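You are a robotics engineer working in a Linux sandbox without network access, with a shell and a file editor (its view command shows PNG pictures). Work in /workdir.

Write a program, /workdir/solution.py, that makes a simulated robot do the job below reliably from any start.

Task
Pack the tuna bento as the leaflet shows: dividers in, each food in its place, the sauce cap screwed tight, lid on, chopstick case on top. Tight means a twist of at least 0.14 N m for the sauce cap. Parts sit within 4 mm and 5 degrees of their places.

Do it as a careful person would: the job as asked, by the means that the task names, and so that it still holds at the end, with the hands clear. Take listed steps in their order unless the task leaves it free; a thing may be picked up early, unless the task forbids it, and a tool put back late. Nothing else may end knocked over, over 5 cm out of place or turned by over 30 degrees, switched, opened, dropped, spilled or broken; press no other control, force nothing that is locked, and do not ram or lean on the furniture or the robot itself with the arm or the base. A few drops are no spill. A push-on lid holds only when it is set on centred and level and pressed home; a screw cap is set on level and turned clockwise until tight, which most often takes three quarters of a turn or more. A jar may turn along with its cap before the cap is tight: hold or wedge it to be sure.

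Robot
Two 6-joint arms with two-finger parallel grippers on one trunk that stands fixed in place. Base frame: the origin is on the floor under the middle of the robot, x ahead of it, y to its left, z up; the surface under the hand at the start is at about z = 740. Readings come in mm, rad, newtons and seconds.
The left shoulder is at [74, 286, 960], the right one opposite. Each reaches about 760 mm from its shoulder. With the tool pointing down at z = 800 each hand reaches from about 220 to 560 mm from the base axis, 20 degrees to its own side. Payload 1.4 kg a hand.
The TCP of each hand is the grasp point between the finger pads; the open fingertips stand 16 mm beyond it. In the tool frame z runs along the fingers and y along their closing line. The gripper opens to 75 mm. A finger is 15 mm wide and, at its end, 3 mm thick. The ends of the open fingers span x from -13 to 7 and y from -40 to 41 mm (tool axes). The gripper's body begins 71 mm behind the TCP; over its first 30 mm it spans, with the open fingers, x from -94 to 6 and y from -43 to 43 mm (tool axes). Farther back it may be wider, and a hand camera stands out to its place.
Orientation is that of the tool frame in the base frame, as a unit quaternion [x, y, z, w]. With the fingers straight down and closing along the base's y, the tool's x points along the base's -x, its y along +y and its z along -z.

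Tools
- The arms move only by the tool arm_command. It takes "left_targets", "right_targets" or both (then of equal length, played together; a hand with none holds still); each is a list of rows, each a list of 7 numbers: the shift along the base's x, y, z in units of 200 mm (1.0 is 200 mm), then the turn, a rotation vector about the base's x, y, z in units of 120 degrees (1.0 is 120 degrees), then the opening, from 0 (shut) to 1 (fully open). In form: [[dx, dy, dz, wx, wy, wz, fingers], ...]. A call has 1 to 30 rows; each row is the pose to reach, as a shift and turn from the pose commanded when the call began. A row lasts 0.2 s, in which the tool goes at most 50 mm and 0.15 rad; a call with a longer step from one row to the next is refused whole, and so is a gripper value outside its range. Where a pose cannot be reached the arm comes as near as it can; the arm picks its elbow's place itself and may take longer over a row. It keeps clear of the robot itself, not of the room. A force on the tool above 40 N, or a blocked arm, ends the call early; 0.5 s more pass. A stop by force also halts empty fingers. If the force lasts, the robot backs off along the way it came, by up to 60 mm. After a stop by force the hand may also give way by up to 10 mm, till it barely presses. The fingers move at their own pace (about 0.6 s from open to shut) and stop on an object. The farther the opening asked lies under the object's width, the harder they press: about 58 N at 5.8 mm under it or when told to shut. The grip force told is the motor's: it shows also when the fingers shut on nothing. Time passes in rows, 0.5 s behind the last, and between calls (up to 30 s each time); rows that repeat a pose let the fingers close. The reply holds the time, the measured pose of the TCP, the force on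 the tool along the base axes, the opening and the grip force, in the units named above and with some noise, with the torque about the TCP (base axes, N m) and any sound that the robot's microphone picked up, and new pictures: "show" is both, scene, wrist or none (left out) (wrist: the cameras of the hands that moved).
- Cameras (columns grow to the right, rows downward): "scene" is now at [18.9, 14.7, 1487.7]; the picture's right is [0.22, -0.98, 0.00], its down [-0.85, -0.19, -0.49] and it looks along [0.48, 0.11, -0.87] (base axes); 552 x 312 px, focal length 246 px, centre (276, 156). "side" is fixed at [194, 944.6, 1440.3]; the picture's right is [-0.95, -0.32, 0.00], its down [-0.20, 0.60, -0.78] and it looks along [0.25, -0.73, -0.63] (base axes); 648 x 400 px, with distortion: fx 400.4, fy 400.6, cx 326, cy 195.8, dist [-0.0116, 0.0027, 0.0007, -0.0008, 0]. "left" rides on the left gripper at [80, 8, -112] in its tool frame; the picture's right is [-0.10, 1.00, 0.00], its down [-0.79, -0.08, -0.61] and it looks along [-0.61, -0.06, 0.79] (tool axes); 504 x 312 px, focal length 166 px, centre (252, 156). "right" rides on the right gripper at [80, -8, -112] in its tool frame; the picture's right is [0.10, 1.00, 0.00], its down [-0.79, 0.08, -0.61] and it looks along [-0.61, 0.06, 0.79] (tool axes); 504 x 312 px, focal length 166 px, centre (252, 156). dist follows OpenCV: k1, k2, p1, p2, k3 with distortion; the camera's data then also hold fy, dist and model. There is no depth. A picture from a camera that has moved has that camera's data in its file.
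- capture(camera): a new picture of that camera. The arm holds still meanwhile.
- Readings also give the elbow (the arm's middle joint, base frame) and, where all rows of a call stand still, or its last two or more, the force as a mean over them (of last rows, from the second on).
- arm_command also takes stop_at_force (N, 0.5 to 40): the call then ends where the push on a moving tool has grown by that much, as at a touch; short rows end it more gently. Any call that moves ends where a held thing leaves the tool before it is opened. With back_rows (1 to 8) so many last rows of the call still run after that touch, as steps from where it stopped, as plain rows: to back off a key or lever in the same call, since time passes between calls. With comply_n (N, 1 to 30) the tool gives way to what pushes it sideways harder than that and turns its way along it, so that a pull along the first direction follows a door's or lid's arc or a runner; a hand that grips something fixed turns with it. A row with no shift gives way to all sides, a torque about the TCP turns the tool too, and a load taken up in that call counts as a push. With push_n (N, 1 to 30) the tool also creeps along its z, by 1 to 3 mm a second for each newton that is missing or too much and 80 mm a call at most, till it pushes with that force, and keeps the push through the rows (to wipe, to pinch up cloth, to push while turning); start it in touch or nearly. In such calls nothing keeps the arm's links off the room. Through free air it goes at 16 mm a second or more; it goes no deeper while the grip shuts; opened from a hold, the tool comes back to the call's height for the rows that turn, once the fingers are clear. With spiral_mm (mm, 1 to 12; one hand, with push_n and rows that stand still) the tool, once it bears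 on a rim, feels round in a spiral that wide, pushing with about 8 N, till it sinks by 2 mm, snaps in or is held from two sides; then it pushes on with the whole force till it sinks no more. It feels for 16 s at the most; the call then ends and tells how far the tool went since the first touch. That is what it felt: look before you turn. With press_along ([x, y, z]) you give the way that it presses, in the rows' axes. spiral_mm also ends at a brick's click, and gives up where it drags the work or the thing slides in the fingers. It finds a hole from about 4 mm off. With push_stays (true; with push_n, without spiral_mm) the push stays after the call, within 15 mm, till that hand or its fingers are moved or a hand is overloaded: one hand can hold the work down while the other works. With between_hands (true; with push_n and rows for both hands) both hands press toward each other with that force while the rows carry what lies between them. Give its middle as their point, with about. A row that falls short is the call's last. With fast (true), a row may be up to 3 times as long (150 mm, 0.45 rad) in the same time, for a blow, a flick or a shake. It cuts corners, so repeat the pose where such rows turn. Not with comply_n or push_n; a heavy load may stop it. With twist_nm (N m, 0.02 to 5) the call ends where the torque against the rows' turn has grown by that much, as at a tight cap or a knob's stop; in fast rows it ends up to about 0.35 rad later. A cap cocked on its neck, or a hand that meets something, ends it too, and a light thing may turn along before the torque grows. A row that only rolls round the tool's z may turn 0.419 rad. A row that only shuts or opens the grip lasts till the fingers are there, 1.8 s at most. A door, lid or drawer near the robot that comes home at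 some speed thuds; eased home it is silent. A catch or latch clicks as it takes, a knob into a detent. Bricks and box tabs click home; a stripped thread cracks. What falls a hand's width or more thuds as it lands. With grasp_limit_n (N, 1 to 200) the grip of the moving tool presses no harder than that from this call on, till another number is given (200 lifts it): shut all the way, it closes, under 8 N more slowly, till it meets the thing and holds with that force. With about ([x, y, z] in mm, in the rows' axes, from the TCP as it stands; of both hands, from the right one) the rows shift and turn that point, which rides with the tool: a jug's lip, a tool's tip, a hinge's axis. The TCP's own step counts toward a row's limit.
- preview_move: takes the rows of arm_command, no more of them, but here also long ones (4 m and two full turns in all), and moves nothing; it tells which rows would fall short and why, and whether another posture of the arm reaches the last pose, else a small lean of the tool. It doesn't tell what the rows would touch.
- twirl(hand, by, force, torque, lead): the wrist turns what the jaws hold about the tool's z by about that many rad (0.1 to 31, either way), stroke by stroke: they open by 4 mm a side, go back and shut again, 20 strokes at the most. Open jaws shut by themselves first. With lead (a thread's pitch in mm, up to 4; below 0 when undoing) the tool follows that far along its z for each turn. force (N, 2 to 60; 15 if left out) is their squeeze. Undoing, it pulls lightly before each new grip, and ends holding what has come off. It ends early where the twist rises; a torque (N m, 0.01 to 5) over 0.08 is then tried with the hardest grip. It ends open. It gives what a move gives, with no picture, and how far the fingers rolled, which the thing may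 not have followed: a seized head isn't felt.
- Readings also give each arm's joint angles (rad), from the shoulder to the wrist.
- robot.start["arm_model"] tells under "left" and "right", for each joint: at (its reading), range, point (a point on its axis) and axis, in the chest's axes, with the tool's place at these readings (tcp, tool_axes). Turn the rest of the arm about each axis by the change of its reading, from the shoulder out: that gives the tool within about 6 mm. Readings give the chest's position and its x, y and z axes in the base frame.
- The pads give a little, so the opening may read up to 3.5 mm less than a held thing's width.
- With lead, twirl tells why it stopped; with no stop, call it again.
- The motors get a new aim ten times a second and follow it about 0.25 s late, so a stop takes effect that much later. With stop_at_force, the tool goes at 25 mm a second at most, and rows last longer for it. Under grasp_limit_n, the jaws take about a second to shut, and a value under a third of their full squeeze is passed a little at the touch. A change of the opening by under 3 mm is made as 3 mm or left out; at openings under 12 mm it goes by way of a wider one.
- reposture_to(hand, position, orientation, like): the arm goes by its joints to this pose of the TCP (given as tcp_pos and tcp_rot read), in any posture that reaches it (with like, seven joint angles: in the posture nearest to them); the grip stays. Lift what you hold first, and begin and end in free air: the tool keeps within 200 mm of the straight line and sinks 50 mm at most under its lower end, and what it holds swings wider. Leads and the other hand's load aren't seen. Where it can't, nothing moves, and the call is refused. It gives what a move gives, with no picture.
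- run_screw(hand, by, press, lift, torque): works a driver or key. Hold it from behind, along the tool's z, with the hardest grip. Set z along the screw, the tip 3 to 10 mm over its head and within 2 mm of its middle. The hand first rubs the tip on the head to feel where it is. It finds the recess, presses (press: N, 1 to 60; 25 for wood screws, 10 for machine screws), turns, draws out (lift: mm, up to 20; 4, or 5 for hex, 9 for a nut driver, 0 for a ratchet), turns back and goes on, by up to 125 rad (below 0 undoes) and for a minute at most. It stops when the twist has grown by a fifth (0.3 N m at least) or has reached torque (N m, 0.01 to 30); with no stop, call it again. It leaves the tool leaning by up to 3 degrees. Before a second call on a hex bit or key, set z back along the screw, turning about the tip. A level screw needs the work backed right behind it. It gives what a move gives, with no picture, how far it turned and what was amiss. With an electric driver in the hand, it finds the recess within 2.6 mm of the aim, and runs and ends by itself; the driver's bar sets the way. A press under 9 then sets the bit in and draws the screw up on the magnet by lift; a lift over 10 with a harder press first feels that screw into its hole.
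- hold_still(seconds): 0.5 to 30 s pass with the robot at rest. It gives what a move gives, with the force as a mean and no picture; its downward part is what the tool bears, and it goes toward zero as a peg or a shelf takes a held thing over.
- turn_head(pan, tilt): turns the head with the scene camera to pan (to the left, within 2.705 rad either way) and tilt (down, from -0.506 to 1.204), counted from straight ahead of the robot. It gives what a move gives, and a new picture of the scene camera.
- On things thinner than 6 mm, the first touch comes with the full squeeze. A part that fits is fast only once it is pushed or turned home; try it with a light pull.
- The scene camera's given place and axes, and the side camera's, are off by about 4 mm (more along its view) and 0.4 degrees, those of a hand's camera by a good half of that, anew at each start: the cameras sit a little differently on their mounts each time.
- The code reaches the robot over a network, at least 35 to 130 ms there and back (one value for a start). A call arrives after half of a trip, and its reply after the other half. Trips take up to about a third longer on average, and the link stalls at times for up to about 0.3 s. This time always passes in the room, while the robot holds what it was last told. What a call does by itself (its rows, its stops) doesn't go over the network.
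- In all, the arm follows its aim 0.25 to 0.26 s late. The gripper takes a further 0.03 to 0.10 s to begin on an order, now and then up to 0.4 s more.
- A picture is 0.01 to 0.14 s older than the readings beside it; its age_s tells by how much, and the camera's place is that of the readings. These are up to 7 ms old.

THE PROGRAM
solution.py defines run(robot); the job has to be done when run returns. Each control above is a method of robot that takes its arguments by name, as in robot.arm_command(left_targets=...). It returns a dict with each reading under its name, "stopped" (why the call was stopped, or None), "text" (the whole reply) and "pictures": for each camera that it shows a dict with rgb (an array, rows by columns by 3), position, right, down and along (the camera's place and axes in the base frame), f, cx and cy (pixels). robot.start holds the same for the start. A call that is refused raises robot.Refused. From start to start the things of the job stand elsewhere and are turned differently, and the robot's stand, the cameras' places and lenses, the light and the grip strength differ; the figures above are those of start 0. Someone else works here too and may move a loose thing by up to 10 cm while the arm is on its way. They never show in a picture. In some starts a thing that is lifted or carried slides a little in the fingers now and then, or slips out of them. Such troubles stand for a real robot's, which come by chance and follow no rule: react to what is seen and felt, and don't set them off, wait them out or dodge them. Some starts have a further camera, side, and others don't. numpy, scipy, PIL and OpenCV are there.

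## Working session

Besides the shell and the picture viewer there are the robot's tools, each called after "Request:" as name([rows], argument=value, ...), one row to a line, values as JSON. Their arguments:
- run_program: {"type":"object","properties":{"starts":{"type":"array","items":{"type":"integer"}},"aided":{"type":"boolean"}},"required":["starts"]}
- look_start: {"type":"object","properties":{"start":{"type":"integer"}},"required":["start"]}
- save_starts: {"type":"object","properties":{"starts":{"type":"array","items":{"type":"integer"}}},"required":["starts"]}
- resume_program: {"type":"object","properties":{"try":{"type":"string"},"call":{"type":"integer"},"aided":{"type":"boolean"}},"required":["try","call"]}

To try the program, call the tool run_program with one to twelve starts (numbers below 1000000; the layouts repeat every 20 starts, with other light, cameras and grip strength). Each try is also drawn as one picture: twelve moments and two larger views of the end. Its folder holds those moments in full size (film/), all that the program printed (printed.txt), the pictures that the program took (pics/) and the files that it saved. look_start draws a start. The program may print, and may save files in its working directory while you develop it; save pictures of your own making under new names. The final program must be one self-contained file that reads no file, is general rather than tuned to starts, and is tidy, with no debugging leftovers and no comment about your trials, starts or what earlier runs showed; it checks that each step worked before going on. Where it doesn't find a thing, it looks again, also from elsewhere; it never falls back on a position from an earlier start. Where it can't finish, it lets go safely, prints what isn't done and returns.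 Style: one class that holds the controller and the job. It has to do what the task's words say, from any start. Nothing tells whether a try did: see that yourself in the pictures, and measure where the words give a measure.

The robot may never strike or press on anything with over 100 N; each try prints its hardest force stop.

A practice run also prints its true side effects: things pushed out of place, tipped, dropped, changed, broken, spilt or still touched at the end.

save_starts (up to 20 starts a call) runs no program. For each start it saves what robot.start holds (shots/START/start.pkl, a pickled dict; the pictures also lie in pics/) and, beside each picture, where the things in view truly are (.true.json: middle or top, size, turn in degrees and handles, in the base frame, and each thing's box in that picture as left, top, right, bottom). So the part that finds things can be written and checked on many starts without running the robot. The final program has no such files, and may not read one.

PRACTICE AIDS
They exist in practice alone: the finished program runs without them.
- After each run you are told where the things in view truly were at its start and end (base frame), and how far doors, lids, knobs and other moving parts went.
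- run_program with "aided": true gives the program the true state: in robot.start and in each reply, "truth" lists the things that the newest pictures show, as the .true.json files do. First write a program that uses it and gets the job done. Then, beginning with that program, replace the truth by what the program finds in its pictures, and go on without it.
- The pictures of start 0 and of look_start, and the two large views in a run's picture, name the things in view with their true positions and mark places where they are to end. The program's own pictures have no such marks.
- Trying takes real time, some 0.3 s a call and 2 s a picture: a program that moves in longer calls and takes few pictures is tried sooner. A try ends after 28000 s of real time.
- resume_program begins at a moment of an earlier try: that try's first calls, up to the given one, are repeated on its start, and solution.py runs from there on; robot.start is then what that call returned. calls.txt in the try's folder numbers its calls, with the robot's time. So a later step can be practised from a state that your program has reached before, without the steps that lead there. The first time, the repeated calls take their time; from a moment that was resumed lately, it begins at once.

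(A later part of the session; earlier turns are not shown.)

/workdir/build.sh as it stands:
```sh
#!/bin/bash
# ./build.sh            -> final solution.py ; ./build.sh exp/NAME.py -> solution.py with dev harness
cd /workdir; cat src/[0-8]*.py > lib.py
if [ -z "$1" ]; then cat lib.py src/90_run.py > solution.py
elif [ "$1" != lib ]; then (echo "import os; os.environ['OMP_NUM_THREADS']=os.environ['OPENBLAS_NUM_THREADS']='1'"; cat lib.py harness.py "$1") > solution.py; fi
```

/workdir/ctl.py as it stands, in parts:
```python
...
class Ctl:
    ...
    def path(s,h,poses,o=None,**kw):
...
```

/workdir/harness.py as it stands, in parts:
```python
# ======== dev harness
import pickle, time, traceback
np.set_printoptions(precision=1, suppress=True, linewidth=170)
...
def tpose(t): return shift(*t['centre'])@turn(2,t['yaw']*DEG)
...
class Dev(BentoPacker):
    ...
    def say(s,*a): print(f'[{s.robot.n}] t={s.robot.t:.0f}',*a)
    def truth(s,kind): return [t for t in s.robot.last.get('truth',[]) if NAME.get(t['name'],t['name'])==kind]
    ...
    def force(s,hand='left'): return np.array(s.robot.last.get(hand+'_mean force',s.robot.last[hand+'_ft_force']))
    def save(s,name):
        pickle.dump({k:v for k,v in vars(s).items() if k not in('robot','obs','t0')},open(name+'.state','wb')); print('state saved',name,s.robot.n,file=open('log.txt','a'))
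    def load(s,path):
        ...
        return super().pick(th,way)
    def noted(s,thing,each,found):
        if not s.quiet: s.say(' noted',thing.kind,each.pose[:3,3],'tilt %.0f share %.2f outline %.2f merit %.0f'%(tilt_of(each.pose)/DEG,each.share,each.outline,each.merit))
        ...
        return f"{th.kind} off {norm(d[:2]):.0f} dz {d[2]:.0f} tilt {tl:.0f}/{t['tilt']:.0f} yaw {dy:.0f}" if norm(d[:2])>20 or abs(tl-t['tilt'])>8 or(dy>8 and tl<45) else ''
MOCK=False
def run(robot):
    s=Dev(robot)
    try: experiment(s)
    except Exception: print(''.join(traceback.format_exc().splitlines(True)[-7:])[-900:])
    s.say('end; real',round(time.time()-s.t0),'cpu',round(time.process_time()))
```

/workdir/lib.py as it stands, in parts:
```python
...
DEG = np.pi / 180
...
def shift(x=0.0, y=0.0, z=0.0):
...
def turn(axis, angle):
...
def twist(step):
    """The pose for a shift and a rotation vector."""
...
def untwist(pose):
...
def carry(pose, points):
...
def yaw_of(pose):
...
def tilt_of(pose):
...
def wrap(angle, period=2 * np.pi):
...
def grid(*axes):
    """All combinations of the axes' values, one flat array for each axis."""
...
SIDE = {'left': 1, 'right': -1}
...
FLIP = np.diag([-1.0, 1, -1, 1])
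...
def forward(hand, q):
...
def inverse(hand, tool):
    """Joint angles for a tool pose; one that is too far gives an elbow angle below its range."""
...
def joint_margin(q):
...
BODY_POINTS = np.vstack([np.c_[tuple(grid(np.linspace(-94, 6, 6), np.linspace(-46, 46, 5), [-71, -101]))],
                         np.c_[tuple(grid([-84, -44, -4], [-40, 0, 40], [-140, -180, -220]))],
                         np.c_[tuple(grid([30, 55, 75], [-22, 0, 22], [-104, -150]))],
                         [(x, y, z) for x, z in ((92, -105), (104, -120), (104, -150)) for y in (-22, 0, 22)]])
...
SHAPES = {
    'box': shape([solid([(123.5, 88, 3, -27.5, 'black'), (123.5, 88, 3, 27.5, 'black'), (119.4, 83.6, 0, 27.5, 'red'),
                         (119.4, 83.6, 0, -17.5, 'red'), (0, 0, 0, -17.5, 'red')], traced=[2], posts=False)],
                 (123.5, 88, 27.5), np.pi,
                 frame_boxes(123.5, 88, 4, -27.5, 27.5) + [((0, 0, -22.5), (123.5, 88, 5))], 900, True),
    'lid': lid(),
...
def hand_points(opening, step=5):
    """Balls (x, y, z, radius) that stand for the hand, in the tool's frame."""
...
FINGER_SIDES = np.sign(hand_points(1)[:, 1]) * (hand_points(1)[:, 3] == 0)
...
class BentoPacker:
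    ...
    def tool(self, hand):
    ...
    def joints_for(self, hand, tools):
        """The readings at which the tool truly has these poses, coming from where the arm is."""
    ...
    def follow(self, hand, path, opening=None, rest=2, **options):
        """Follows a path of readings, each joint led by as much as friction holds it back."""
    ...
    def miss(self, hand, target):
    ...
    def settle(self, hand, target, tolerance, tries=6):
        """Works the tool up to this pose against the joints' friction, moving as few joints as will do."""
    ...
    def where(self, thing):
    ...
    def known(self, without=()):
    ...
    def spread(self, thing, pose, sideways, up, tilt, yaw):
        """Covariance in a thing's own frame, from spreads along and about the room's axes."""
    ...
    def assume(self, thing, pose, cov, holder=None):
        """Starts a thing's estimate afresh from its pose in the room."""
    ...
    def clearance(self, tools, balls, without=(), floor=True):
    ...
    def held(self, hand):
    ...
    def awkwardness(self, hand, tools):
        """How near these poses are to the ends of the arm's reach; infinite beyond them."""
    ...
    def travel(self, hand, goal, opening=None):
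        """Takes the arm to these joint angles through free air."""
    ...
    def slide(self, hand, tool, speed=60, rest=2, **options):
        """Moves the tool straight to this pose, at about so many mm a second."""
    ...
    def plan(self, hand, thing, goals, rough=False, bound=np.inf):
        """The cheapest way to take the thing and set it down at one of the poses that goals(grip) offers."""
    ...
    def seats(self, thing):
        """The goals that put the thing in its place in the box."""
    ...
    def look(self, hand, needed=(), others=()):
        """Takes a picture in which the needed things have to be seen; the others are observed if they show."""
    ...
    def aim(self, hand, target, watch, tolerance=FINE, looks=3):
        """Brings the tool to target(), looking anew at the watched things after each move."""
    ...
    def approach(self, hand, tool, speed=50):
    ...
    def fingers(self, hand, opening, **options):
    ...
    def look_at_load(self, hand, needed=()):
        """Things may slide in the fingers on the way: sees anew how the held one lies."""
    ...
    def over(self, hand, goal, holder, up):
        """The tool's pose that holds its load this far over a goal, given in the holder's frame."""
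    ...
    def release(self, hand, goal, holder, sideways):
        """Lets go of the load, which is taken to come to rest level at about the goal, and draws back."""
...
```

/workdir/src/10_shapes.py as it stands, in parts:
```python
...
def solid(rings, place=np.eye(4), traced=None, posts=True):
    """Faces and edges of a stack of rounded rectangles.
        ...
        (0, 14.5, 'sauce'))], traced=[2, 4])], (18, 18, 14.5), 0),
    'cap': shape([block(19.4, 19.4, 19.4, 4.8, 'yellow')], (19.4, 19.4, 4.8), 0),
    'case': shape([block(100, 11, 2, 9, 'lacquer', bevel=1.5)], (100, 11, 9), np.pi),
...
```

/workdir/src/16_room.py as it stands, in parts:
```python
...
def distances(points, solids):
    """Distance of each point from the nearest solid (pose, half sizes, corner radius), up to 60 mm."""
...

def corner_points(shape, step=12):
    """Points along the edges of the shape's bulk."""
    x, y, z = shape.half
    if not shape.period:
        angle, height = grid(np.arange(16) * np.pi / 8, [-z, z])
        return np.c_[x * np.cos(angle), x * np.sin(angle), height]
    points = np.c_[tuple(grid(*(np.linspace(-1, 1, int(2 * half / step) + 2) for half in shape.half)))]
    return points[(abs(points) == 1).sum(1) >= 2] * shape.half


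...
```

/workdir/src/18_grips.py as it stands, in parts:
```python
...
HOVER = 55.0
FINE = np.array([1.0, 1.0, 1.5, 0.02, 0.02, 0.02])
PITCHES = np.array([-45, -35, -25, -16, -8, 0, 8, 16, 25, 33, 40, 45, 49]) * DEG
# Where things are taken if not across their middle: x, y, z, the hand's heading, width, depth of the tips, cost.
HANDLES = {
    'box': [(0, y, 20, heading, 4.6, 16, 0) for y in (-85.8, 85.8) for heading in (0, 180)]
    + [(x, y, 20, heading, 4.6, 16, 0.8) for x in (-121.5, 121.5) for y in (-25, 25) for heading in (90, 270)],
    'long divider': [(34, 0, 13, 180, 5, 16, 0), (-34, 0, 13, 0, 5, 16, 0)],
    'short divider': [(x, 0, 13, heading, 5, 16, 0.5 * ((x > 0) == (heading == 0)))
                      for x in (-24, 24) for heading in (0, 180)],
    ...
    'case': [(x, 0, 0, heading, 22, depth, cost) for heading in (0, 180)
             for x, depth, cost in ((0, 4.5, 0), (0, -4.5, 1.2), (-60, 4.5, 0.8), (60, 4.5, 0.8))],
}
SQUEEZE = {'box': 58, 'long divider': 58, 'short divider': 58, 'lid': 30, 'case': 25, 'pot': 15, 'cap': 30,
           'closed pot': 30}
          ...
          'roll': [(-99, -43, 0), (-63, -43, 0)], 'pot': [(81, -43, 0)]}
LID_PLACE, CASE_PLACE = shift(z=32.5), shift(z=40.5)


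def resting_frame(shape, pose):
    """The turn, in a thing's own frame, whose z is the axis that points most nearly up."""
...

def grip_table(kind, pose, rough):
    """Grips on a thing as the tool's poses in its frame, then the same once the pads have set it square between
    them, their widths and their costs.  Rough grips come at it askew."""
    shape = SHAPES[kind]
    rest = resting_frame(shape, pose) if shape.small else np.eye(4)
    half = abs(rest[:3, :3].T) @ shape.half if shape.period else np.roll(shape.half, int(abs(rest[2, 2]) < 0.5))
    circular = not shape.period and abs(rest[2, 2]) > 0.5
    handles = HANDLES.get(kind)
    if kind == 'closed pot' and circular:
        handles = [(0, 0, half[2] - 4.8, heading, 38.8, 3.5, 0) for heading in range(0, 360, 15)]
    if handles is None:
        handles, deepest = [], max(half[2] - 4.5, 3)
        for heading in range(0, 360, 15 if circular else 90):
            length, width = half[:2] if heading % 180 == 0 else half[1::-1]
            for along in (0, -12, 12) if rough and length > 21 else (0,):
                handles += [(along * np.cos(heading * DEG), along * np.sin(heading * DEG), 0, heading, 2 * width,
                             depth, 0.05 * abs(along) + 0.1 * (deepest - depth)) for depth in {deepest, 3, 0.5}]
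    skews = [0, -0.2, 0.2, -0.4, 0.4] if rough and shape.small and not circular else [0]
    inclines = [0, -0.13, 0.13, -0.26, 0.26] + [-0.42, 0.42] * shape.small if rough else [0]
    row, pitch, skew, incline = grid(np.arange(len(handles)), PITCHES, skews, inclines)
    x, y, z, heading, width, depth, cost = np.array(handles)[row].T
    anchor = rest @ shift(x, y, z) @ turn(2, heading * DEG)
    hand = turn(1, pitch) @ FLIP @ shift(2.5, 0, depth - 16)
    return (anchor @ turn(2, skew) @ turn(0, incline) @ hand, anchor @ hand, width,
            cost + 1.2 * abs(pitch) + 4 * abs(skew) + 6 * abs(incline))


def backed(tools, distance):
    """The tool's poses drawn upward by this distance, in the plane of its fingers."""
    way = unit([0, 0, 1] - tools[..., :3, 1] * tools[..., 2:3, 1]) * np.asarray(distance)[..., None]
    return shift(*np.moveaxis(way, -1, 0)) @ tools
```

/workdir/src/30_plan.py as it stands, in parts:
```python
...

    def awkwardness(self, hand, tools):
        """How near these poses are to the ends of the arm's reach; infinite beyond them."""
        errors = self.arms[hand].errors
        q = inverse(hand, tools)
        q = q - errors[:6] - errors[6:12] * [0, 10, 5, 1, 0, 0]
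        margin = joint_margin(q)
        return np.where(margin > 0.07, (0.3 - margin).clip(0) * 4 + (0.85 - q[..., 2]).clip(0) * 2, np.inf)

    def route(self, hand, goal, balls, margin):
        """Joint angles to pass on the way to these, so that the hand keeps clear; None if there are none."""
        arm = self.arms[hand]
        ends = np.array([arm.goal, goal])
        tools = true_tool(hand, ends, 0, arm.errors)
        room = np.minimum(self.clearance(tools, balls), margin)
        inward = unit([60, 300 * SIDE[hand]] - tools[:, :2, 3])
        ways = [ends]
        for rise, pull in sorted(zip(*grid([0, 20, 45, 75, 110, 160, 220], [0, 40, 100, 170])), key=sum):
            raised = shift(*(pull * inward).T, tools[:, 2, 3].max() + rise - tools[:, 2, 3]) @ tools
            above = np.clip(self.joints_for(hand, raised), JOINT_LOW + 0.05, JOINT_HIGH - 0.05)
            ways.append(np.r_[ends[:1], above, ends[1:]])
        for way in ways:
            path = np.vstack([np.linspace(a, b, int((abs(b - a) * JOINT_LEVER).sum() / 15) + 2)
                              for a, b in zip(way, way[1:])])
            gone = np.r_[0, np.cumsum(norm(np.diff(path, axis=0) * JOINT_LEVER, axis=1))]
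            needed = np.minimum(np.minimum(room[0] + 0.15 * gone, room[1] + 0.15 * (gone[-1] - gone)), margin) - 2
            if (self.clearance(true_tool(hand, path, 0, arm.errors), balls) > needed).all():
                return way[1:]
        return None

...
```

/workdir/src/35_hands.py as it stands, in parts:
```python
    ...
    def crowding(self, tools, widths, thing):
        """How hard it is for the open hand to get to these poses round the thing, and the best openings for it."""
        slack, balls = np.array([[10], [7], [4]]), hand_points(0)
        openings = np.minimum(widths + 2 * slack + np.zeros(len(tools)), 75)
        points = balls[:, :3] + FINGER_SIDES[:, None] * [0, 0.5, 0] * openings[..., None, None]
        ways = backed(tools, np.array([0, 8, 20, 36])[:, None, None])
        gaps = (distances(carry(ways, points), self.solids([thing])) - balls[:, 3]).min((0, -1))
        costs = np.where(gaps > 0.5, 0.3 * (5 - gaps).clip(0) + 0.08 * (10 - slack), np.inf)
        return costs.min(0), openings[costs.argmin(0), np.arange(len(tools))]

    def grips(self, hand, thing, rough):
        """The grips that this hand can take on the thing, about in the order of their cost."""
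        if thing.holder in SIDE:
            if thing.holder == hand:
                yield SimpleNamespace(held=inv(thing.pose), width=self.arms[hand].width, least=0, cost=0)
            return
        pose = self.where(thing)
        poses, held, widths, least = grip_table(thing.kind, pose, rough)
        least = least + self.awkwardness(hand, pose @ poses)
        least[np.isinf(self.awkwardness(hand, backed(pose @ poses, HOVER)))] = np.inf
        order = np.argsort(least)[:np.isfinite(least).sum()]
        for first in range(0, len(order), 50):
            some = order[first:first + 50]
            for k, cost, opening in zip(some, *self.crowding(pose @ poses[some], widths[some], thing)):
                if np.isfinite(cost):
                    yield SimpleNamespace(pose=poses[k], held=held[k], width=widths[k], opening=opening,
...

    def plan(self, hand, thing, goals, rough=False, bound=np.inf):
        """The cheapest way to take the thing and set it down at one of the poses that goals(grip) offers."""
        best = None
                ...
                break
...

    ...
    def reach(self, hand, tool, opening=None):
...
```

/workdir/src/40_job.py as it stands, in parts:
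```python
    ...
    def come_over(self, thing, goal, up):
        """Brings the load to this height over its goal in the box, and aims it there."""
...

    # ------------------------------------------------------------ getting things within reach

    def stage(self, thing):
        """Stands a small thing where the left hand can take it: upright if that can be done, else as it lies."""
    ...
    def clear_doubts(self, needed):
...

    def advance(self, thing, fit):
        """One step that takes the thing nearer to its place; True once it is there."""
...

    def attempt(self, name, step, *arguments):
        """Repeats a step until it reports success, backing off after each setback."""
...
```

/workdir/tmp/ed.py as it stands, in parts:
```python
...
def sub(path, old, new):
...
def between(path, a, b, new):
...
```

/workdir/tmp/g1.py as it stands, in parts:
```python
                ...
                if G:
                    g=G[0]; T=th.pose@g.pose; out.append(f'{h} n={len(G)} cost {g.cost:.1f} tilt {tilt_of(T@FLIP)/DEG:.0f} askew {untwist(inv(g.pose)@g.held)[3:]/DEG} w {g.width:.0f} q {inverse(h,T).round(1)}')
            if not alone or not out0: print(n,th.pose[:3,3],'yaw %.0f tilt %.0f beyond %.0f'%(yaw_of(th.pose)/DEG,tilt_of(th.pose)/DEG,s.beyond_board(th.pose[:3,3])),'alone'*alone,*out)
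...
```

```bash
cd /workdir; python - <<'E'
import sys; sys.path.insert(0,'tmp')
from ed import *
between('src/18_grips.py',"def grip_table","def backed",'''def grip_table(kind, pose, rng=None):
    """Grips on a thing as the tool's poses in its frame, then the same once the pads have set it square between
    them, their widths and their costs.  With rng, many more are drawn that come at it askew or off its middle."""
    shape = SHAPES[kind]
    rest = resting_frame(shape, pose) if shape.small else np.eye(4)
    half = abs(rest[:3, :3].T) @ shape.half if shape.period else np.roll(shape.half, int(abs(rest[2, 2]) < 0.5))
    circular = not shape.period and abs(rest[2, 2]) > 0.5
    handles, deepest = HANDLES.get(kind), max(half[2] - 4.5, 3)
    if kind == 'closed pot' and circular:
        handles = [(0, 0, half[2] - 4.8, heading, 38.8, 3.5, 0) for heading in range(0, 360, 15)]
    if handles is None:
        handles = [(0, 0, 0, heading, 2 * half[int(heading % 180 == 0)], depth, 0.1 * (deepest - depth))
                   for heading in range(0, 360, 15 if circular else 90) for depth in {deepest, 3, 0.5}]
    row, pitch = grid(np.arange(len(handles)), PITCHES)
    along, rise, skew, incline = np.zeros((4, len(row)))
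    if rng is not None:
        count = 60000 if shape.small else 1500
        draw = lambda plain, low, high: np.r_[plain, rng.uniform(low, high, count)]
        row, pitch = np.r_[row, rng.integers(len(handles), size=count)], draw(pitch, -0.7, 1.2)
        along, rise, skew = draw(along, -1, 1), draw(rise, 0, 0.3 * half[2]), draw(skew, -0.45, 0.45)
        along, rise, skew = np.array([along, rise, skew]) * shape.small
        incline = draw(incline, -0.45, 0.45) * (1 if shape.small else 0.6)
    x, y, z, heading, width, depth, cost = np.array(handles)[row].T
    along = along * (half[(heading % 180 > 0).astype(int)] - 9).clip(0) * (not circular)
    anchor = rest @ shift(x, y, z + rise) @ turn(2, heading * DEG) @ shift(along)
    hand = turn(1, pitch) @ FLIP @ shift(2.5, 0, depth - 16)
    return (anchor @ turn(2, skew) @ turn(0, incline) @ hand, anchor @ hand, width,
            cost + 1.2 * abs(pitch) + 4 * abs(skew) + 5 * abs(incline) + 0.06 * abs(along) + 0.15 * rise)


''')
sub('src/18_grips.py',"25, 33, 40, 45, 49]","25, 33, 40, 45, 48]")
between('src/35_hands.py',"        poses, held, widths, least = grip_table","    def plan",'''        poses, held, widths, least = grip_table(thing.kind, pose, self.rng if rough else None)
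        least = least + self.awkwardness(hand, pose @ poses)
        order = np.argsort(least)[:np.isfinite(least).sum()]
        order = order[np.isfinite(self.awkwardness(hand, backed(pose @ poses[order], HOVER)))]
        order = order[self.clearance(pose @ poses[order], hand_points(0)[FINGER_SIDES == 0], [thing]) > 0.5]
        for first in range(0, len(order), 50):
            some = order[first:first + 50]
            askew = norm(untwist(inv(poses[some]) @ held[some])[:, 3:], axis=1)
            for k, cost, opening in zip(some, *self.crowding(pose @ poses[some], widths[some] + 12 * askew, thing)):
                if np.isfinite(cost):
                    yield SimpleNamespace(pose=poses[k], held=held[k], width=widths[k], opening=opening,
                                          least=least[k], cost=least[k] + cost)

''')
E
./build.sh exp/m1.py; time python tmp/g1.py 3 5 10 12 15 17 | cut -c1-260; V=1 python mock.py 6 | grep roll | head -3
```

```text
3 [689. -12. 755.] yaw -10 tilt 0 beyond 35  right n=2 cost 8.0 tilt 45 askew [-25.2  -2.    8.4] w 31 q [0.4 1.4 0.6 0.4 0.2 0.9]
3 [ 636. -213.  764.] yaw 129 tilt 0 beyond 0  right n=200 cost 1.0 tilt 45 askew [0. 0. 0.] w 48 q [ 0.3  1.2  0.8  0.7 -0.7 -1.1]
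5 [ 687. -306.  760.] yaw 68 tilt 20 beyond 25  right n=1 cost 8.1 tilt 47 askew [22.   2.2 15.7] w 48 q [-0.3  1.5  0.6  0.7  0.8 -1.9]
5 [ 610. -161.  764.] yaw 117 tilt 0 beyond -52  right n=200 cost 1.2 tilt 25 askew [ 0. -0.  0.] w 31 q [0.2 1.1 1.  0.6 0.1 0.2]
10 [ 738. -346.  754.] yaw 3 tilt 0 beyond 28 
10 [ 738. -346.  754.] yaw 3 tilt 0 beyond 28 alone
10 [ 643. -121.  764.] yaw 156 tilt 0 beyond -71  right n=200 cost 1.6 tilt 45 askew [0. 0. 0.] w 48 q [ 0.4  1.2  1.   0.4 -0.6 -0.7]
12 [ 686. -312.  754.] yaw -4 tilt 0 beyond 24  right n=200 cost 1.5 tilt 35 askew [ 0. -0.  0.] w 48 q [-0.   1.2  0.8  0.5 -0.  -0. ]
12 [ 685. -145.  760.] yaw -133 tilt 18 beyond 23 
12 [ 685. -145.  760.] yaw -133 tilt 18 beyond 23 alone
15 [710.  12. 754.] yaw -135 tilt 0 beyond 48 
15 [710.  12. 754.] yaw -135 tilt 0 beyond 48 alone
15 [648. -96. 764.] yaw -79 tilt 0 beyond -14  right n=200 cost 1.5 tilt 35 askew [ 0. -0.  0.] w 31 q [ 0.4  1.2  0.8  0.5 -0.1 -0.1]
17 [700. -76. 754.] yaw 15 tilt 0 beyond 42  right n=1 cost 8.2 tilt 43 askew [ 2.1  4.1 31.1] w 48 q [ 0.4  1.4  0.6  0.4 -0.   0.5]
17 [ 689. -221.  759.] yaw -92 tilt 15 beyond 31  right n=3 cost 6.8 tilt 31 askew [  7.3   4.3 -30.9] w 31 q [ 0.1  1.3  0.7  0.6  0.  -0.6]
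[414] t=678 PICK roll right [ 309. -259.  755.] tilt 90 tool tilt 0 askew 0 open 52/32 cost 0.4/2.6 -> [ 352.2 -132.   766. ] yaw 86 tilt 90
[431] t=704 PICK roll left [ 352.2 -132.2  766. ] tilt 90 tool tilt 25 askew 0 open 52/32 cost 1.4/5.4 -> [381.1 143.5 766.1] yaw -54 tilt 17
[450] t=743 PICK roll left [381.1 143.4 762. ] tilt 0 tool tilt 8 askew 0 open 52/32 cost 0.6/0.6 -> [409.3 514.5 772. ] yaw -61 tilt 0
real	0m9.126s
user	0m8.873s
sys	0m0.197s
```

```bash
cd /workdir; python - <<'E'
import sys; sys.path.insert(0,'tmp')
from ed import *
between('src/18_grips.py',"def grip_table","def backed",'''def handles(kind, pose):
    """Where a thing that lies like this can be taken: poses in its frame whose y is the closing line, and for
    each the width, the depth of the fingertips, the cost, and how far along and up the grip may be shifted."""
    shape = SHAPES[kind]
    rest = resting_frame(shape, pose) if shape.small else np.eye(4)
    half = abs(rest[:3, :3].T) @ shape.half if shape.period else np.roll(shape.half, int(abs(rest[2, 2]) < 0.5))
    circular = not shape.period and abs(rest[2, 2]) > 0.5
    if kind in HANDLES and (shape.period or circular):
        rows = [row + (0, 0) for row in HANDLES[kind]]
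    else:
        deepest = max(half[2] - 4.5, 3)
        rows = [(0, 0, 0, heading, 2 * half[int(heading % 180 == 0)], depth, 0.1 * (deepest - depth),
                 max(half[int(heading % 180 > 0)] - 9, 0) * (not circular), 0.3 * half[2])
                for heading in range(0, 360, 15 if circular else 90) for depth in {deepest, 3, 0.5}]
    x, y, z, heading, *figures = np.array(rows).T
    return rest @ shift(x, y, z) @ turn(2, heading * DEG), np.array(figures).T


def grip_poses(anchors, figures, draws):
    """The tool's poses for grips at these handles, the same once the pads have set the thing straight between
    them, and their costs.  A draw is pitch, skew, incline and the shares of the shifts along and up."""
    (_, depth, cost, along, rise), (pitch, skew, incline, *shares) = figures.T, draws.T
    along, rise = along * shares[0], rise * shares[1]
    anchors, hand = anchors @ shift(along, 0, rise), turn(1, pitch) @ FLIP @ shift(2.5, 0, depth - 16)
    return (anchors @ turn(2, skew) @ turn(0, incline) @ hand, anchors @ turn(0, incline / 2 * (rise > 0)) @ hand,
            cost + 1.2 * abs(pitch) + 4 * abs(skew) + 4 * abs(incline) + 0.06 * abs(along) + 0.15 * rise)


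''')
sub('src/18_grips.py',"""(60, 4.5, 0.8))],
""","""(60, 4.5, 0.8))],
    'closed pot': [(0, 0, 12, heading, 38.8, 3.5, 0) for heading in range(0, 360, 15)],
""")
between('src/35_hands.py',"    def grips(self","    def plan",'''    def rough_draws(self, hand, thing, anchors, figures):
        """Seeks grips that come at the thing askew, for where it lies at the end of the arm's reach."""
        low = np.array([-0.7, -0.42, -0.55, -1, 0] if thing.shape.small else [-0.7, 0, -0.26, 0, 0])
        high = np.array([1.25, 0.42, 0.55, 1, 1] if thing.shape.small else [0.9, 0, 0.26, 0, 0])
        rows, draws = self.rng.integers(len(anchors), size=4000), self.rng.uniform(low, high, (4000, 5))
        pose, balls, solids = self.where(thing), hand_points(0, 30), self.solids([thing])
        for step in (0.12, 0.06, 0.03, 0.015, 0.01):
            poses, _, costs = grip_poses(anchors[rows], figures[rows], draws)
            tools = pose @ poses
            q = self.rough_joints(hand, tools)
            short = norm((forward(hand, inverse(hand, tools)) - tools)[:, :3, 3], axis=1) + 25 * (0.2 - joint_margin(q)).clip(0)
            points = carry(tools, opened(balls, figures[rows, 0] + 14))
            costs = costs + 0.5 * short + 0.5 * (4 - (distances(points, solids) - balls[:, 3]).min(1)).clip(0)
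            best = np.argsort(costs)[:100]
            rows, draws = np.tile(rows[best], 15), np.tile(draws[best], (15, 1))
            draws[100:] = (draws[100:] + step * (high - low) * self.rng.standard_normal((1400, 5))).clip(low, high)
        return rows[:300], draws[:300]

    def grips(self, hand, thing, rough):
        """The grips that this hand can take on the thing, about in the order of their cost."""
        if thing.holder in SIDE:
            if thing.holder == hand:
                yield SimpleNamespace(held=inv(thing.pose), width=self.arms[hand].width, least=0, cost=0)
            return
        pose = self.where(thing)
        anchors, figures = handles(thing.kind, pose)
        rows, pitch = grid(np.arange(len(anchors)), PITCHES)
        draws = np.c_[pitch, np.zeros((len(rows), 4))]
        if rough:
            rows, draws = map(np.concatenate, zip((rows, draws), self.rough_draws(hand, thing, anchors, figures)))
        poses, held, least = grip_poses(anchors[rows], figures[rows], draws)
        least += self.awkwardness(hand, pose @ poses)
        least[np.isinf(self.awkwardness(hand, backed(pose @ poses, HOVER)))] = np.inf
        order = np.argsort(least)[:np.isfinite(least).sum()]
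        for first in range(0, len(order), 50):
            some = order[first:first + 50]
            costs, openings = self.crowding(pose @ poses[some], figures[rows[some], 0] + 14 * abs(draws[some, 1]), thing)
            for k, cost, opening in zip(some, costs, openings):
                if np.isfinite(cost):
                    yield SimpleNamespace(pose=poses[k], held=held[k], width=figures[rows[k], 0], opening=opening,
                                          least=least[k], cost=least[k] + cost)

''')
sub('src/35_hands.py',"""        points = balls[:, :3] + FINGER_SIDES[:, None] * [0, 0.5, 0] * openings[..., None, None]
""","")
sub('src/35_hands.py',"carry(ways, points), self.solids([thing]))","carry(ways, opened(balls, openings)), self.solids([thing]))")
between('src/16_room.py',"FINGER_SIDES","def corner_points",'''def opened(balls, openings):
    """The points of a shut hand's balls, with the fingers moved to each of these openings."""
    sides = np.repeat([1, -1, 0], [(len(balls) - len(BODY_POINTS)) // 2] * 2 + [len(BODY_POINTS)])
    return balls[:, :3] + sides[:, None] * [0, 0.5, 0] * openings[..., None, None]


''')
between('src/30_plan.py',"    def awkwardness","    def route",'''    def rough_joints(self, hand, tools):
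        errors = self.arms[hand].errors
        return inverse(hand, tools) - errors[:6] - errors[6:12] * [0, 10, 5, 1, 0, 0]

    def awkwardness(self, hand, tools):
        """How near these poses are to the ends of the arm's reach; infinite beyond them."""
        q = self.rough_joints(hand, tools)
        margin = joint_margin(q)
        return np.where(margin > 0.07, (0.3 - margin).clip(0) * 4 + (0.85 - q[..., 2]).clip(0) * 2, np.inf)

''')
E
sed -i "s/ q {inverse(h,T).round(1)}/ q2 {inverse(h,T)[2]:.2f} at {carry(g.pose,np.array([[-2.5,0,16]]))[0]} gap {s.clearance(T,hand_points(g.opening),[th]):.1f} op {g.opening:.0f}/" tmp/g1.py
./build.sh exp/m1.py; time python tmp/g1.py 3 5 6 8 10 12 15 17 | cut -c1-260
```

```text
3 [689. -12. 755.] yaw -10 tilt 0 beyond 35  left n=25 cost 9.0 tilt 49 askew [25.9 -9.5  7.4] w 31 q2 0.59 at [ 0.3 -0.2  2.2] gap 0.6 op 45 right n=200 cost 6.2 tilt 48 askew [-13.5  -1.4   6.6] w 31 q2 0.72 at [ 0.2 -2.8  2.6] gap 2.8 op 40
3 [ 636. -213.  764.] yaw 129 tilt 0 beyond 0  right n=200 cost 1.0 tilt 45 askew [0. 0. 0.] w 48 q2 0.80 at [-7.1  0.  -7.1] gap 8.8 op 68
5 [ 687. -306.  760.] yaw 68 tilt 20 beyond 25  right n=200 cost 6.3 tilt 29 askew [  8.6   2.3 -14.2] w 31 q2 0.71 at [ 0.2 14.2  2.3] gap 5.1 op 46
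5 [ 610. -161.  764.] yaw 117 tilt 0 beyond -52  right n=200 cost 1.2 tilt 25 askew [ 0. -0.  0.] w 31 q2 0.97 at [-0.  -1.3 -2.7] gap 8.5 op 51
6 [694.  53. 754.] yaw 68 tilt 0 beyond 38  left n=200 cost 5.5 tilt 41 askew [ 3.9  1.9 13.5] w 31 q2 0.63 at [-0.  14.7  1. ] gap 5.0 op 54
6 [ 677. -285.  760.] yaw -68 tilt 17 beyond 27  right n=200 cost 4.5 tilt 30 askew [-8.9  1.  11. ] w 31 q2 0.74 at [ 3.2 -0.3 -4.4] gap 5.0 op 40
8 [ 704. -297.  754.] yaw 11 tilt 0 beyond 42  right n=200 cost 1.6 tilt 45 askew [0. 0. 0.] w 48 q2 1.03 at [ 2.1  0.  -2.1] gap 7.3 op 68
8 [701. -94. 754.] yaw 81 tilt 0 beyond 39  right n=200 cost 4.3 tilt 42 askew [ 6.5 -0.5 -1.9] w 31 q2 0.68 at [0.1 9.4 1.2] gap 5.0 op 52
10 [ 738. -346.  754.] yaw 3 tilt 0 beyond 28  right n=114 cost 7.0 tilt 43 askew [-1.3  2.2 12.6] w 48 q2 0.62 at [-5.7 -0.1  3.8] gap 1.6 op 64
10 [ 643. -121.  764.] yaw 156 tilt 0 beyond -71  right n=200 cost 1.6 tilt 40 askew [0.1 0.  0.1] w 48 q2 0.80 at [-6.3 -0.  -3.3] gap 6.5 op 68
12 [ 686. -312.  754.] yaw -4 tilt 0 beyond 24  right n=200 cost 1.4 tilt 36 askew [-0.2 -0.  -0.1] w 48 q2 0.85 at [ 3.1 -0.  -5. ] gap 5.0 op 68
12 [ 685. -145.  760.] yaw -133 tilt 18 beyond 23  right n=200 cost 5.6 tilt 34 askew [-11.5  -0.1 -10.8] w 31 q2 0.60 at [-3.8  7.3 -2.6] gap 4.6 op 39
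15 [710.  12. 754.] yaw -135 tilt 0 beyond 48  left n=50 cost 8.9 tilt 49 askew [  1.5   6.4 -21.4] w 31 q2 0.64 at [ -0.1 -12.2   2.4] gap 0.5 op 43
15 [648. -96. 764.] yaw -79 tilt 0 beyond -14  right n=200 cost 1.5 tilt 37 askew [ 0.5 -0.   0.5] w 31 q2 0.88 at [-0.1  5.7 -3.9] gap 6.1 op 51
17 [700. -76. 754.] yaw 15 tilt 0 beyond 42  right n=200 cost 6.6 tilt 42 askew [ -7.    3.7 -19.4] w 48 q2 0.61 at [-6.2 -0.   3.2] gap 3.4 op 73
17 [ 689. -221.  759.] yaw -92 tilt 15 beyond 31  right n=200 cost 5.9 tilt 35 askew [  7.3   3.  -15.3] w 31 q2 0.66 at [-0.2 -7.4 -0.2] gap 5.5 op 47
real	0m41.898s
user	0m41.106s
sys	0m0.468s
```

```bash
cd /workdir; python - <<'E'
import sys; sys.path.insert(0,'tmp')
from ed import *
sub('src/10_shapes.py',"""    'cap': shape(""","""    'closed pot': shape([solid([(r, r, r, z, material) for r, z, material in (
        (0, -16.8, 'sauce'), (17.8, -16.8, 'mirror'), (17.8, 7.2, 'yellow'), (19.4, 7.2, 'yellow'),
        (19.4, 16.8, 'yellow'), (0, 16.8, 'yellow'))], traced=[1, 3, 4])], (19.4, 19.4, 16.8), 0),
    'cap': shape(""")
sub('src/18_grips.py',"LID_PLACE, CASE_PLACE = shift(z=32.5), shift(z=40.5)\n","""LID_PLACE, CASE_PLACE = shift(z=32.5), shift(z=40.5)
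# The left arm's joint angles at which it shows the pot to the right hand, and the twist that it gives the cap.
SHOWING, TIGHT = np.array([-0.35, 0.52, 1.7, 0.15, -0.55, 0]), 0.2
""")
sub('src/40_job.py',"""    # ------------------------------------------------------------ getting things within reach
""",'''    # ------------------------------------------------------------ the sauce cap

    def stroke(self, goal):
        """The cap's poses, clockwise, through the longest turn that the wrist can make at this goal."""
        goals = shift(*goal[:3, 3]) @ turn(2, np.arange(0, 2 * np.pi, 0.1))
        tools = self.over('left', goals, 'box', 0)
        easy = self.awkwardness('left', tools) < 1.2
        return goals[easy][np.argsort(-inverse('left', tools[easy])[:, 5])]

    def screw_on(self, cap, goal):
        """Turns the cap down on its thread, pressing so that the pot doesn't turn along too soon."""
        arm, turned = self.arms['left'], 0
        self.come_over(cap, self.stroke(goal)[0], 20)
        arc = self.stroke(shift(z=19.3) @ self.pot.pose)
        self.aim('left', lambda: self.over('left', arc[0], 'box', 5), [self.box, cap])
        while True:
            self.approach('left', self.over('left', arc[0], 'box', -30), 40)
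            self.follow('left', self.joints_for('left', self.over('left', arc, 'box', -30)))
            self.approach('left', self.over('left', arc[-1], 'box', -3))
            turned += 0.1 * len(arc)
            if turned > 8.5:
                break
            self.look_at_load('left', [self.box])
            arc = self.stroke(shift(*(inv(self.where(self.box)) @ self.where(cap))[:2, 3], arc[0, 2, 3]))
            hold, arm.hold = arm.hold, 0
            self.fingers('left', 49)
            self.follow('left', self.joints_for('left', self.over('left', arc[::-1], 'box', 14)))
            self.approach('left', self.over('left', arc[0], 'box', -2))
            self.settle('left', self.over('left', arc[0], 'box', -2), FINE * [1, 1, 1.5, 1, 1, 5])
            arm.hold = hold
            self.fingers('left', 0)
        self.release('left', shift(z=-4) @ arc[-1], 'box', 2)

    def reshape_pot(self, kind):
        """The pot counts as one thing with its cap while that is on it."""
        pot = self.pot
        rise = shift(z=SHAPES[kind].half[2] - pot.shape.half[2])
        pot.kind, pot.shape, pot.pose, pot.place = kind, SHAPES[kind], pot.pose @ rise, pot.place @ rise

    def close_pot(self):
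        """One step towards having the cap on the pot's thread; True once it is."""
        cap, pot = self.cap, self.pot
        if self.advance(pot, self.lay_in):
            cap.place = shift(z=19.3) @ pot.pose
            if self.fetch(cap):
                self.screw_on(cap, cap.place)
                self.look('left', [self.box, cap])
                pose, cap.pose, cap.holder = self.where(cap), None, None
                self.reshape_pot('closed pot')
                pose = shift(*pose[:2, 3], self.where(pot)[2, 3])
                self.assume(pot, pose, self.spread(pot, pose, 1, 1, 0.02, 0), 'box')
        return pot.kind == 'closed pot'

    def tighten(self):
        """Lifts the pot by its cap; the right hand holds it while the left one twists.  True once the cap is tight."""
        pot, showing = self.pot, forward('left', SHOWING)
        self.clear_doubts([self.box, pot])
        if not self.fetch(pot):
            return False
        self.reach('left', showing)
        self.look_at_load('left')
        axis = shift(z=-7) @ twist(np.r_[0, 0, 0, untwist(inv(pot.pose))[3:]])
        body = self.where(pot) @ axis
        grip = lambda back: self.where(pot) @ axis @ turn(2, -0.9) @ turn(1, -np.pi / 2) @ shift(2.5, 0, -8 - back)
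        turned = lambda angle: body @ turn(2, angle) @ inv(axis) @ inv(pot.pose)
        self.approach('left', turned(-0.8))
        self.travel('right', self.joints_for('right', grip(130)), 62)
        try:
            for back in (60, 30, 0):
                self.approach('right', grip(back))
                self.aim('right', lambda: grip(back), [pot], FINE * (1.3 + back / 30), 2)
            return self.twist_tight(turned)
        finally:
            self.fingers('right', 62)
            self.slide('right', self.tool('right') @ shift(z=-130), 90)

    def twist_tight(self, turned):
        stops = 0
        for _ in range(14):
            if not 30 < self.fingers('right', 0, grasp_limit_n=30) < 37.5:
                raise RuntimeError('the right hand does not find the pot under the cap')
            start = untwist(inv(turned(0)) @ self.tool('left'))[5]
            path = self.joints_for('left', turned(np.arange(start + 0.02, 0.1, 0.02)[:28]))
            stopped = not self.follow('left', path, twist_nm=TIGHT)
            now = untwist(inv(turned(0)) @ self.tool('left'))[5]
            stops = stops + 1 if stopped and (not stops or now - start < 0.2) else int(stopped)
            if stops == 2:
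                return True
            if now > -0.3:
                self.fingers('right', 50)
                self.approach('left', turned(-0.8))
        return False

    # ------------------------------------------------------------ getting things within reach
''')
between('src/40_job.py',"    def advance(self","    def attempt",'''    def fetch(self, thing):
        """Takes the thing with the left hand, fit for its place; or else brings it nearer and returns None."""
        for other in self.known([thing]):
            if other.holder in SIDE:
                self.stage(other)
        self.clear_doubts([self.box, thing])
        way = self.plan('left', thing, self.seats(thing), not thing.shape.small, 5 if thing.shape.small else np.inf)
        if way is not None:
            self.pick(thing, way)
            return inv(self.where(self.box)) @ (self.plan('left', thing, self.seats(thing)) or way).goal
        if not thing.shape.small:
            thing.doubtful = thing.holder not in SIDE
            raise RuntimeError(f'the {thing.kind} cannot be taken to its place')
        return self.stage(thing)

    def advance(self, thing, fit):
        """One step that takes the thing nearer to its place; True once it is there."""
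        self.clear_doubts([self.box, thing])
        if not self.sits(thing):
            goal = self.fetch(thing)
            if goal is not None:
                fit(thing, goal)
                self.look('left', [self.box, thing])
        return self.sits(thing)

''')
sub('src/40_job.py',"            if self.fetch(cap):","            if self.fetch(cap) is not None:")
sub('src/40_job.py',"""        self.clear_doubts([self.box, pot])
        if not self.fetch(pot):""","""        if self.fetch(pot) is None:""")
sub('harness.py',"""    def noted(s""","""    def true_off(s,th):
        T=s.truth(th.kind); B=s.truth('box')
        if not T or not B or th.place is None: return ''
        B=tpose(B[0]); B=B@turn(2,np.pi*(B[:3,0]@s.where(s.box)[:3,0]<0)); t=min(T,key=lambda t:norm(t['centre']-(B@th.place)[:3,3])); d=inv(th.place)@inv(B)@tpose(t)
        return 'true %s yaw %.0f tilt %.0f'%(d[:3,3].round(0),wrap(yaw_of(d),np.pi)/DEG*bool(th.shape.period),t['tilt'])
    def sits(s,th):
        ok=super().sits(th)
        if th.holder=='box' and not th.doubtful and getattr(s,'_sat',0)!=s.robot.n:
            s._sat=s.robot.n; d=inv(th.place)@th.pose; s.say('SITS' if ok else 'OFF',th.kind,d[:3,3],'yaw %.1f tilt %.1f'%(wrap(yaw_of(d),np.pi)/DEG*bool(th.shape.period),tilt_of(d)/DEG),s.true_off(th))
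        return ok
    def grasp(s,h,th,g):
        m=s.miss(h,s.where(th)@g.pose)*U
        try: super().grasp(h,th,g)
        finally: s.say(' grasp miss',m,'width',s.arms[h].width,'force',s.robot.last.get(h+'_grip_force'))
    def height_over(s,th,goal):
        h=super().height_over(th,goal); s.say(' height %.1f'%h,untwist(inv(s.where(s.box)@goal)@s.where(th))*U,s.force()); return h
    def noted(s""")
between('harness.py',"MOCK=False",None,'''MOCK=False
def phases(s):
    def pack(*kinds): return lambda:[s.pack(k,s.slot_in if 'divider' in k else s.lay_in) for k in kinds]
    def top(th,place,fit): th.place=place; s.attempt(th.kind,s.advance,th,fit)
    return dict(survey=s.survey,box=lambda:s.attempt('box',s.place_box),dividers=pack('long divider','short divider'),fan=lambda:s.attempt('fan',s.face_fan),
        tuna=pack('tuna'),omelette=pack('omelette'),rice=pack('rice ball'),cups=pack('ginger cup','bean cup'),rolls=pack('roll'),pot=pack('pot'),
        cap=lambda:s.attempt('cap',s.close_pot),tight=lambda:(s.attempt('tight',s.tighten),s.attempt('back',s.advance,s.pot,s.lay_in)),
        lid=lambda:top(s.lid,LID_PLACE,s.press_on),case=lambda:top(s.case,CASE_PLACE,s.lay_on))
def go(s,*names):
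    for name in names or phases(s):
        s.say('=====',name); phases(s)[name](); s.save(name); s.done=name
def resume(s):
    import glob
    for f in sorted(glob.glob('/workdir/runs/*/*.stamp'))[::-1]:
        if open(f).read()==repr((s.robot.start['t'],list(s.robot.start['left_tcp_pos']))):
            s.load(f[:-5]+'state'); s.quiet=True; s.say('loaded',f); N=list(phases(s)); name=f.split('/')[-1][:-6]
            return N[N.index(name)+1:] if name in N else N
    return list(phases(s))
def run(robot):
    import contextlib
    s=Dev(robot); s.done=''; err=''
    with open('log.txt','w',buffering=1) as f, contextlib.redirect_stdout(sys.stdout if MOCK else f):
        try: experiment(s)
        except Exception: print(traceback.format_exc()); err=traceback.format_exc().splitlines()[-1]
    s.say('done',s.done,err,'real',round(time.time()-s.t0),'cpu',round(time.process_time()))
''')
sub('harness.py',"import pickle,","import sys, pickle,")
sub('harness.py',"print('state saved',name,s.robot.n,file=open('log.txt','a'))","s.say('state saved',name); open(name+'.stamp','w').write(repr((s.robot.t,list(s.robot.last['left_tcp_pos']))))")
E
cat > exp/j1.py <<'E'
def experiment(s):
    s.quiet=True; go(s,*resume(s))
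E
cat > exp/m1.py <<'E'
def experiment(s):
    s.save=lambda n:0; L=[]
    if not os.environ.get('V'):
        s.say=lambda*a:0
        def pick(th,way):
            if th.holder!=way.hand: L.append(f"{th.kind[:4]}{way.hand[0].upper()}{way.cost:.1f}"+('*' if norm(untwist(inv(way.grip.pose)@way.grip.held))>.01 else ''))
            BentoPacker.pick(s,th,way)
        s.pick=pick
    s.twist_tight=lambda t:True
    try: go(s)
    finally: print('  ',*L)
E
./build.sh exp/m1.py;  (timeout 550 python mock.py 3 6 10 > tmp/o0.txt 2>&1 & timeout 550 python mock.py 12 15 17 > tmp/o1.txt 2>&1; wait); cat tmp/o0.txt tmp/o1.txt | grep -v "end; real\|^    [a-z~^]" | uniq | cut -c1-420
```

```text
== start 3
   lidL0.7 caseL1.6 boxL0.0 longL0.0 shorL0.0 shorL0.0 tunaL1.2 tunaL2.0 tunaL1.6 tunaL2.5 omelR2.0 omelL1.2 omelR1.4 omelL1.3 riceR8.3* riceL1.2 riceR2.2 riceL1.3 gingL1.7 beanL0.4 rollL0.3 rollL0.3 potL0.5 capL1.7 closL0.0 lidL0.8 caseL1.3
   sim 987 s, cpu 31 s
== start 6
   lidL0.6* caseL2.4* boxL0.0 longL0.0 shorL0.0 shorL0.0 tunaL1.6 tunaR2.4 tunaL1.0 tunaR3.0 tunaL1.1 omelR2.3 omelL1.0 omelR2.9 omelL1.0 riceL8.3* riceL1.3 riceR8.0* riceL1.1 gingL2.4 beanL3.7 rollR2.4* rollL5.4 rollL0.6 rollL4.5 potL0.5 capL0.2 closL0.0 lidL0.5* caseL1.2
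   sim 1089 s, cpu 38 s
== start 10
   lidL0.3 caseL3.5 boxL1.1 longL0.0 shorL0.0 shorL0.0 tunaR3.4 tunaL1.4 tunaR2.9 tunaL1.3 tunaR4.4 tunaL1.4 omelR3.0 omelL1.3 omelR3.5 omelL1.3 riceR4.1 riceL1.8 riceR10.1* riceL1.8 gingL2.3 beanR2.7 beanL1.1 rollL0.6 rollR2.2 rollL0.4 potL1.5 capR3.5 capL0.6 closL0.0 lidL0.3 caseL1.3
   sim 1169 s, cpu 29 s
== start 12
   lidL0.3 caseL2.0* boxL0.0 longL0.0 shorL0.0 shorL0.0 tunaL0.9 tunaR0.3 tunaL0.9 tunaR0.3 tunaL0.5 omelR1.1 omelL0.7 omelR1.5 omelL0.7 riceR7.5* riceL1.0 riceR1.8 riceL1.0 gingL1.7 beanR0.6 beanL0.5 rollL0.6 rollL2.6 potL1.5 capL2.3 closL0.0 lidL0.3* caseL1.2
   sim 1057 s, cpu 33 s
== start 15
cap: the cap has to be taken another way
cap: no hand can take the cap
   lidL0.7 caseL1.8 boxL0.0 longL0.0 shorL0.0 shorL0.0 tunaR1.9 tunaL0.9 tunaR2.3 tunaL0.9 tunaR2.3 tunaL0.5 omelR2.7 omelL0.7 omelR3.0 omelL0.7 riceL11.7* riceL1.5 riceR3.3 riceL1.3 gingR2.0 gingL0.4 beanL0.4 rollL1.4 rollR2.4 rollL0.8 potL0.5 capL4.4* capL3.2* capL0.5 closL0.0 lidL0.6* caseL1.3
   sim 1159 s, cpu 51 s
== start 17
   lidL0.2 caseL1.8 boxL0.0 longL0.0 shorL0.0 shorL0.0 tunaL0.8 tunaR0.7 tunaL0.5 tunaR1.6 tunaL0.5 omelR1.0 omelL0.7 omelR1.5 omelL1.1 riceR9.1* riceL1.0 riceR8.3* riceL1.0 gingR0.9 gingL0.4 beanR1.0 beanL0.5 rollL0.5 rollR1.0 rollL0.3 potL2.7 capL1.3 closL0.0 lidL0.1 caseL1.2
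   sim 1118 s, cpu 36 s
```

```bash
cd /workdir; ./build.sh exp/j1.py; df -h . | tail -1
```

```text
/dev/vda        252G  3.1G   79G   4% /
```

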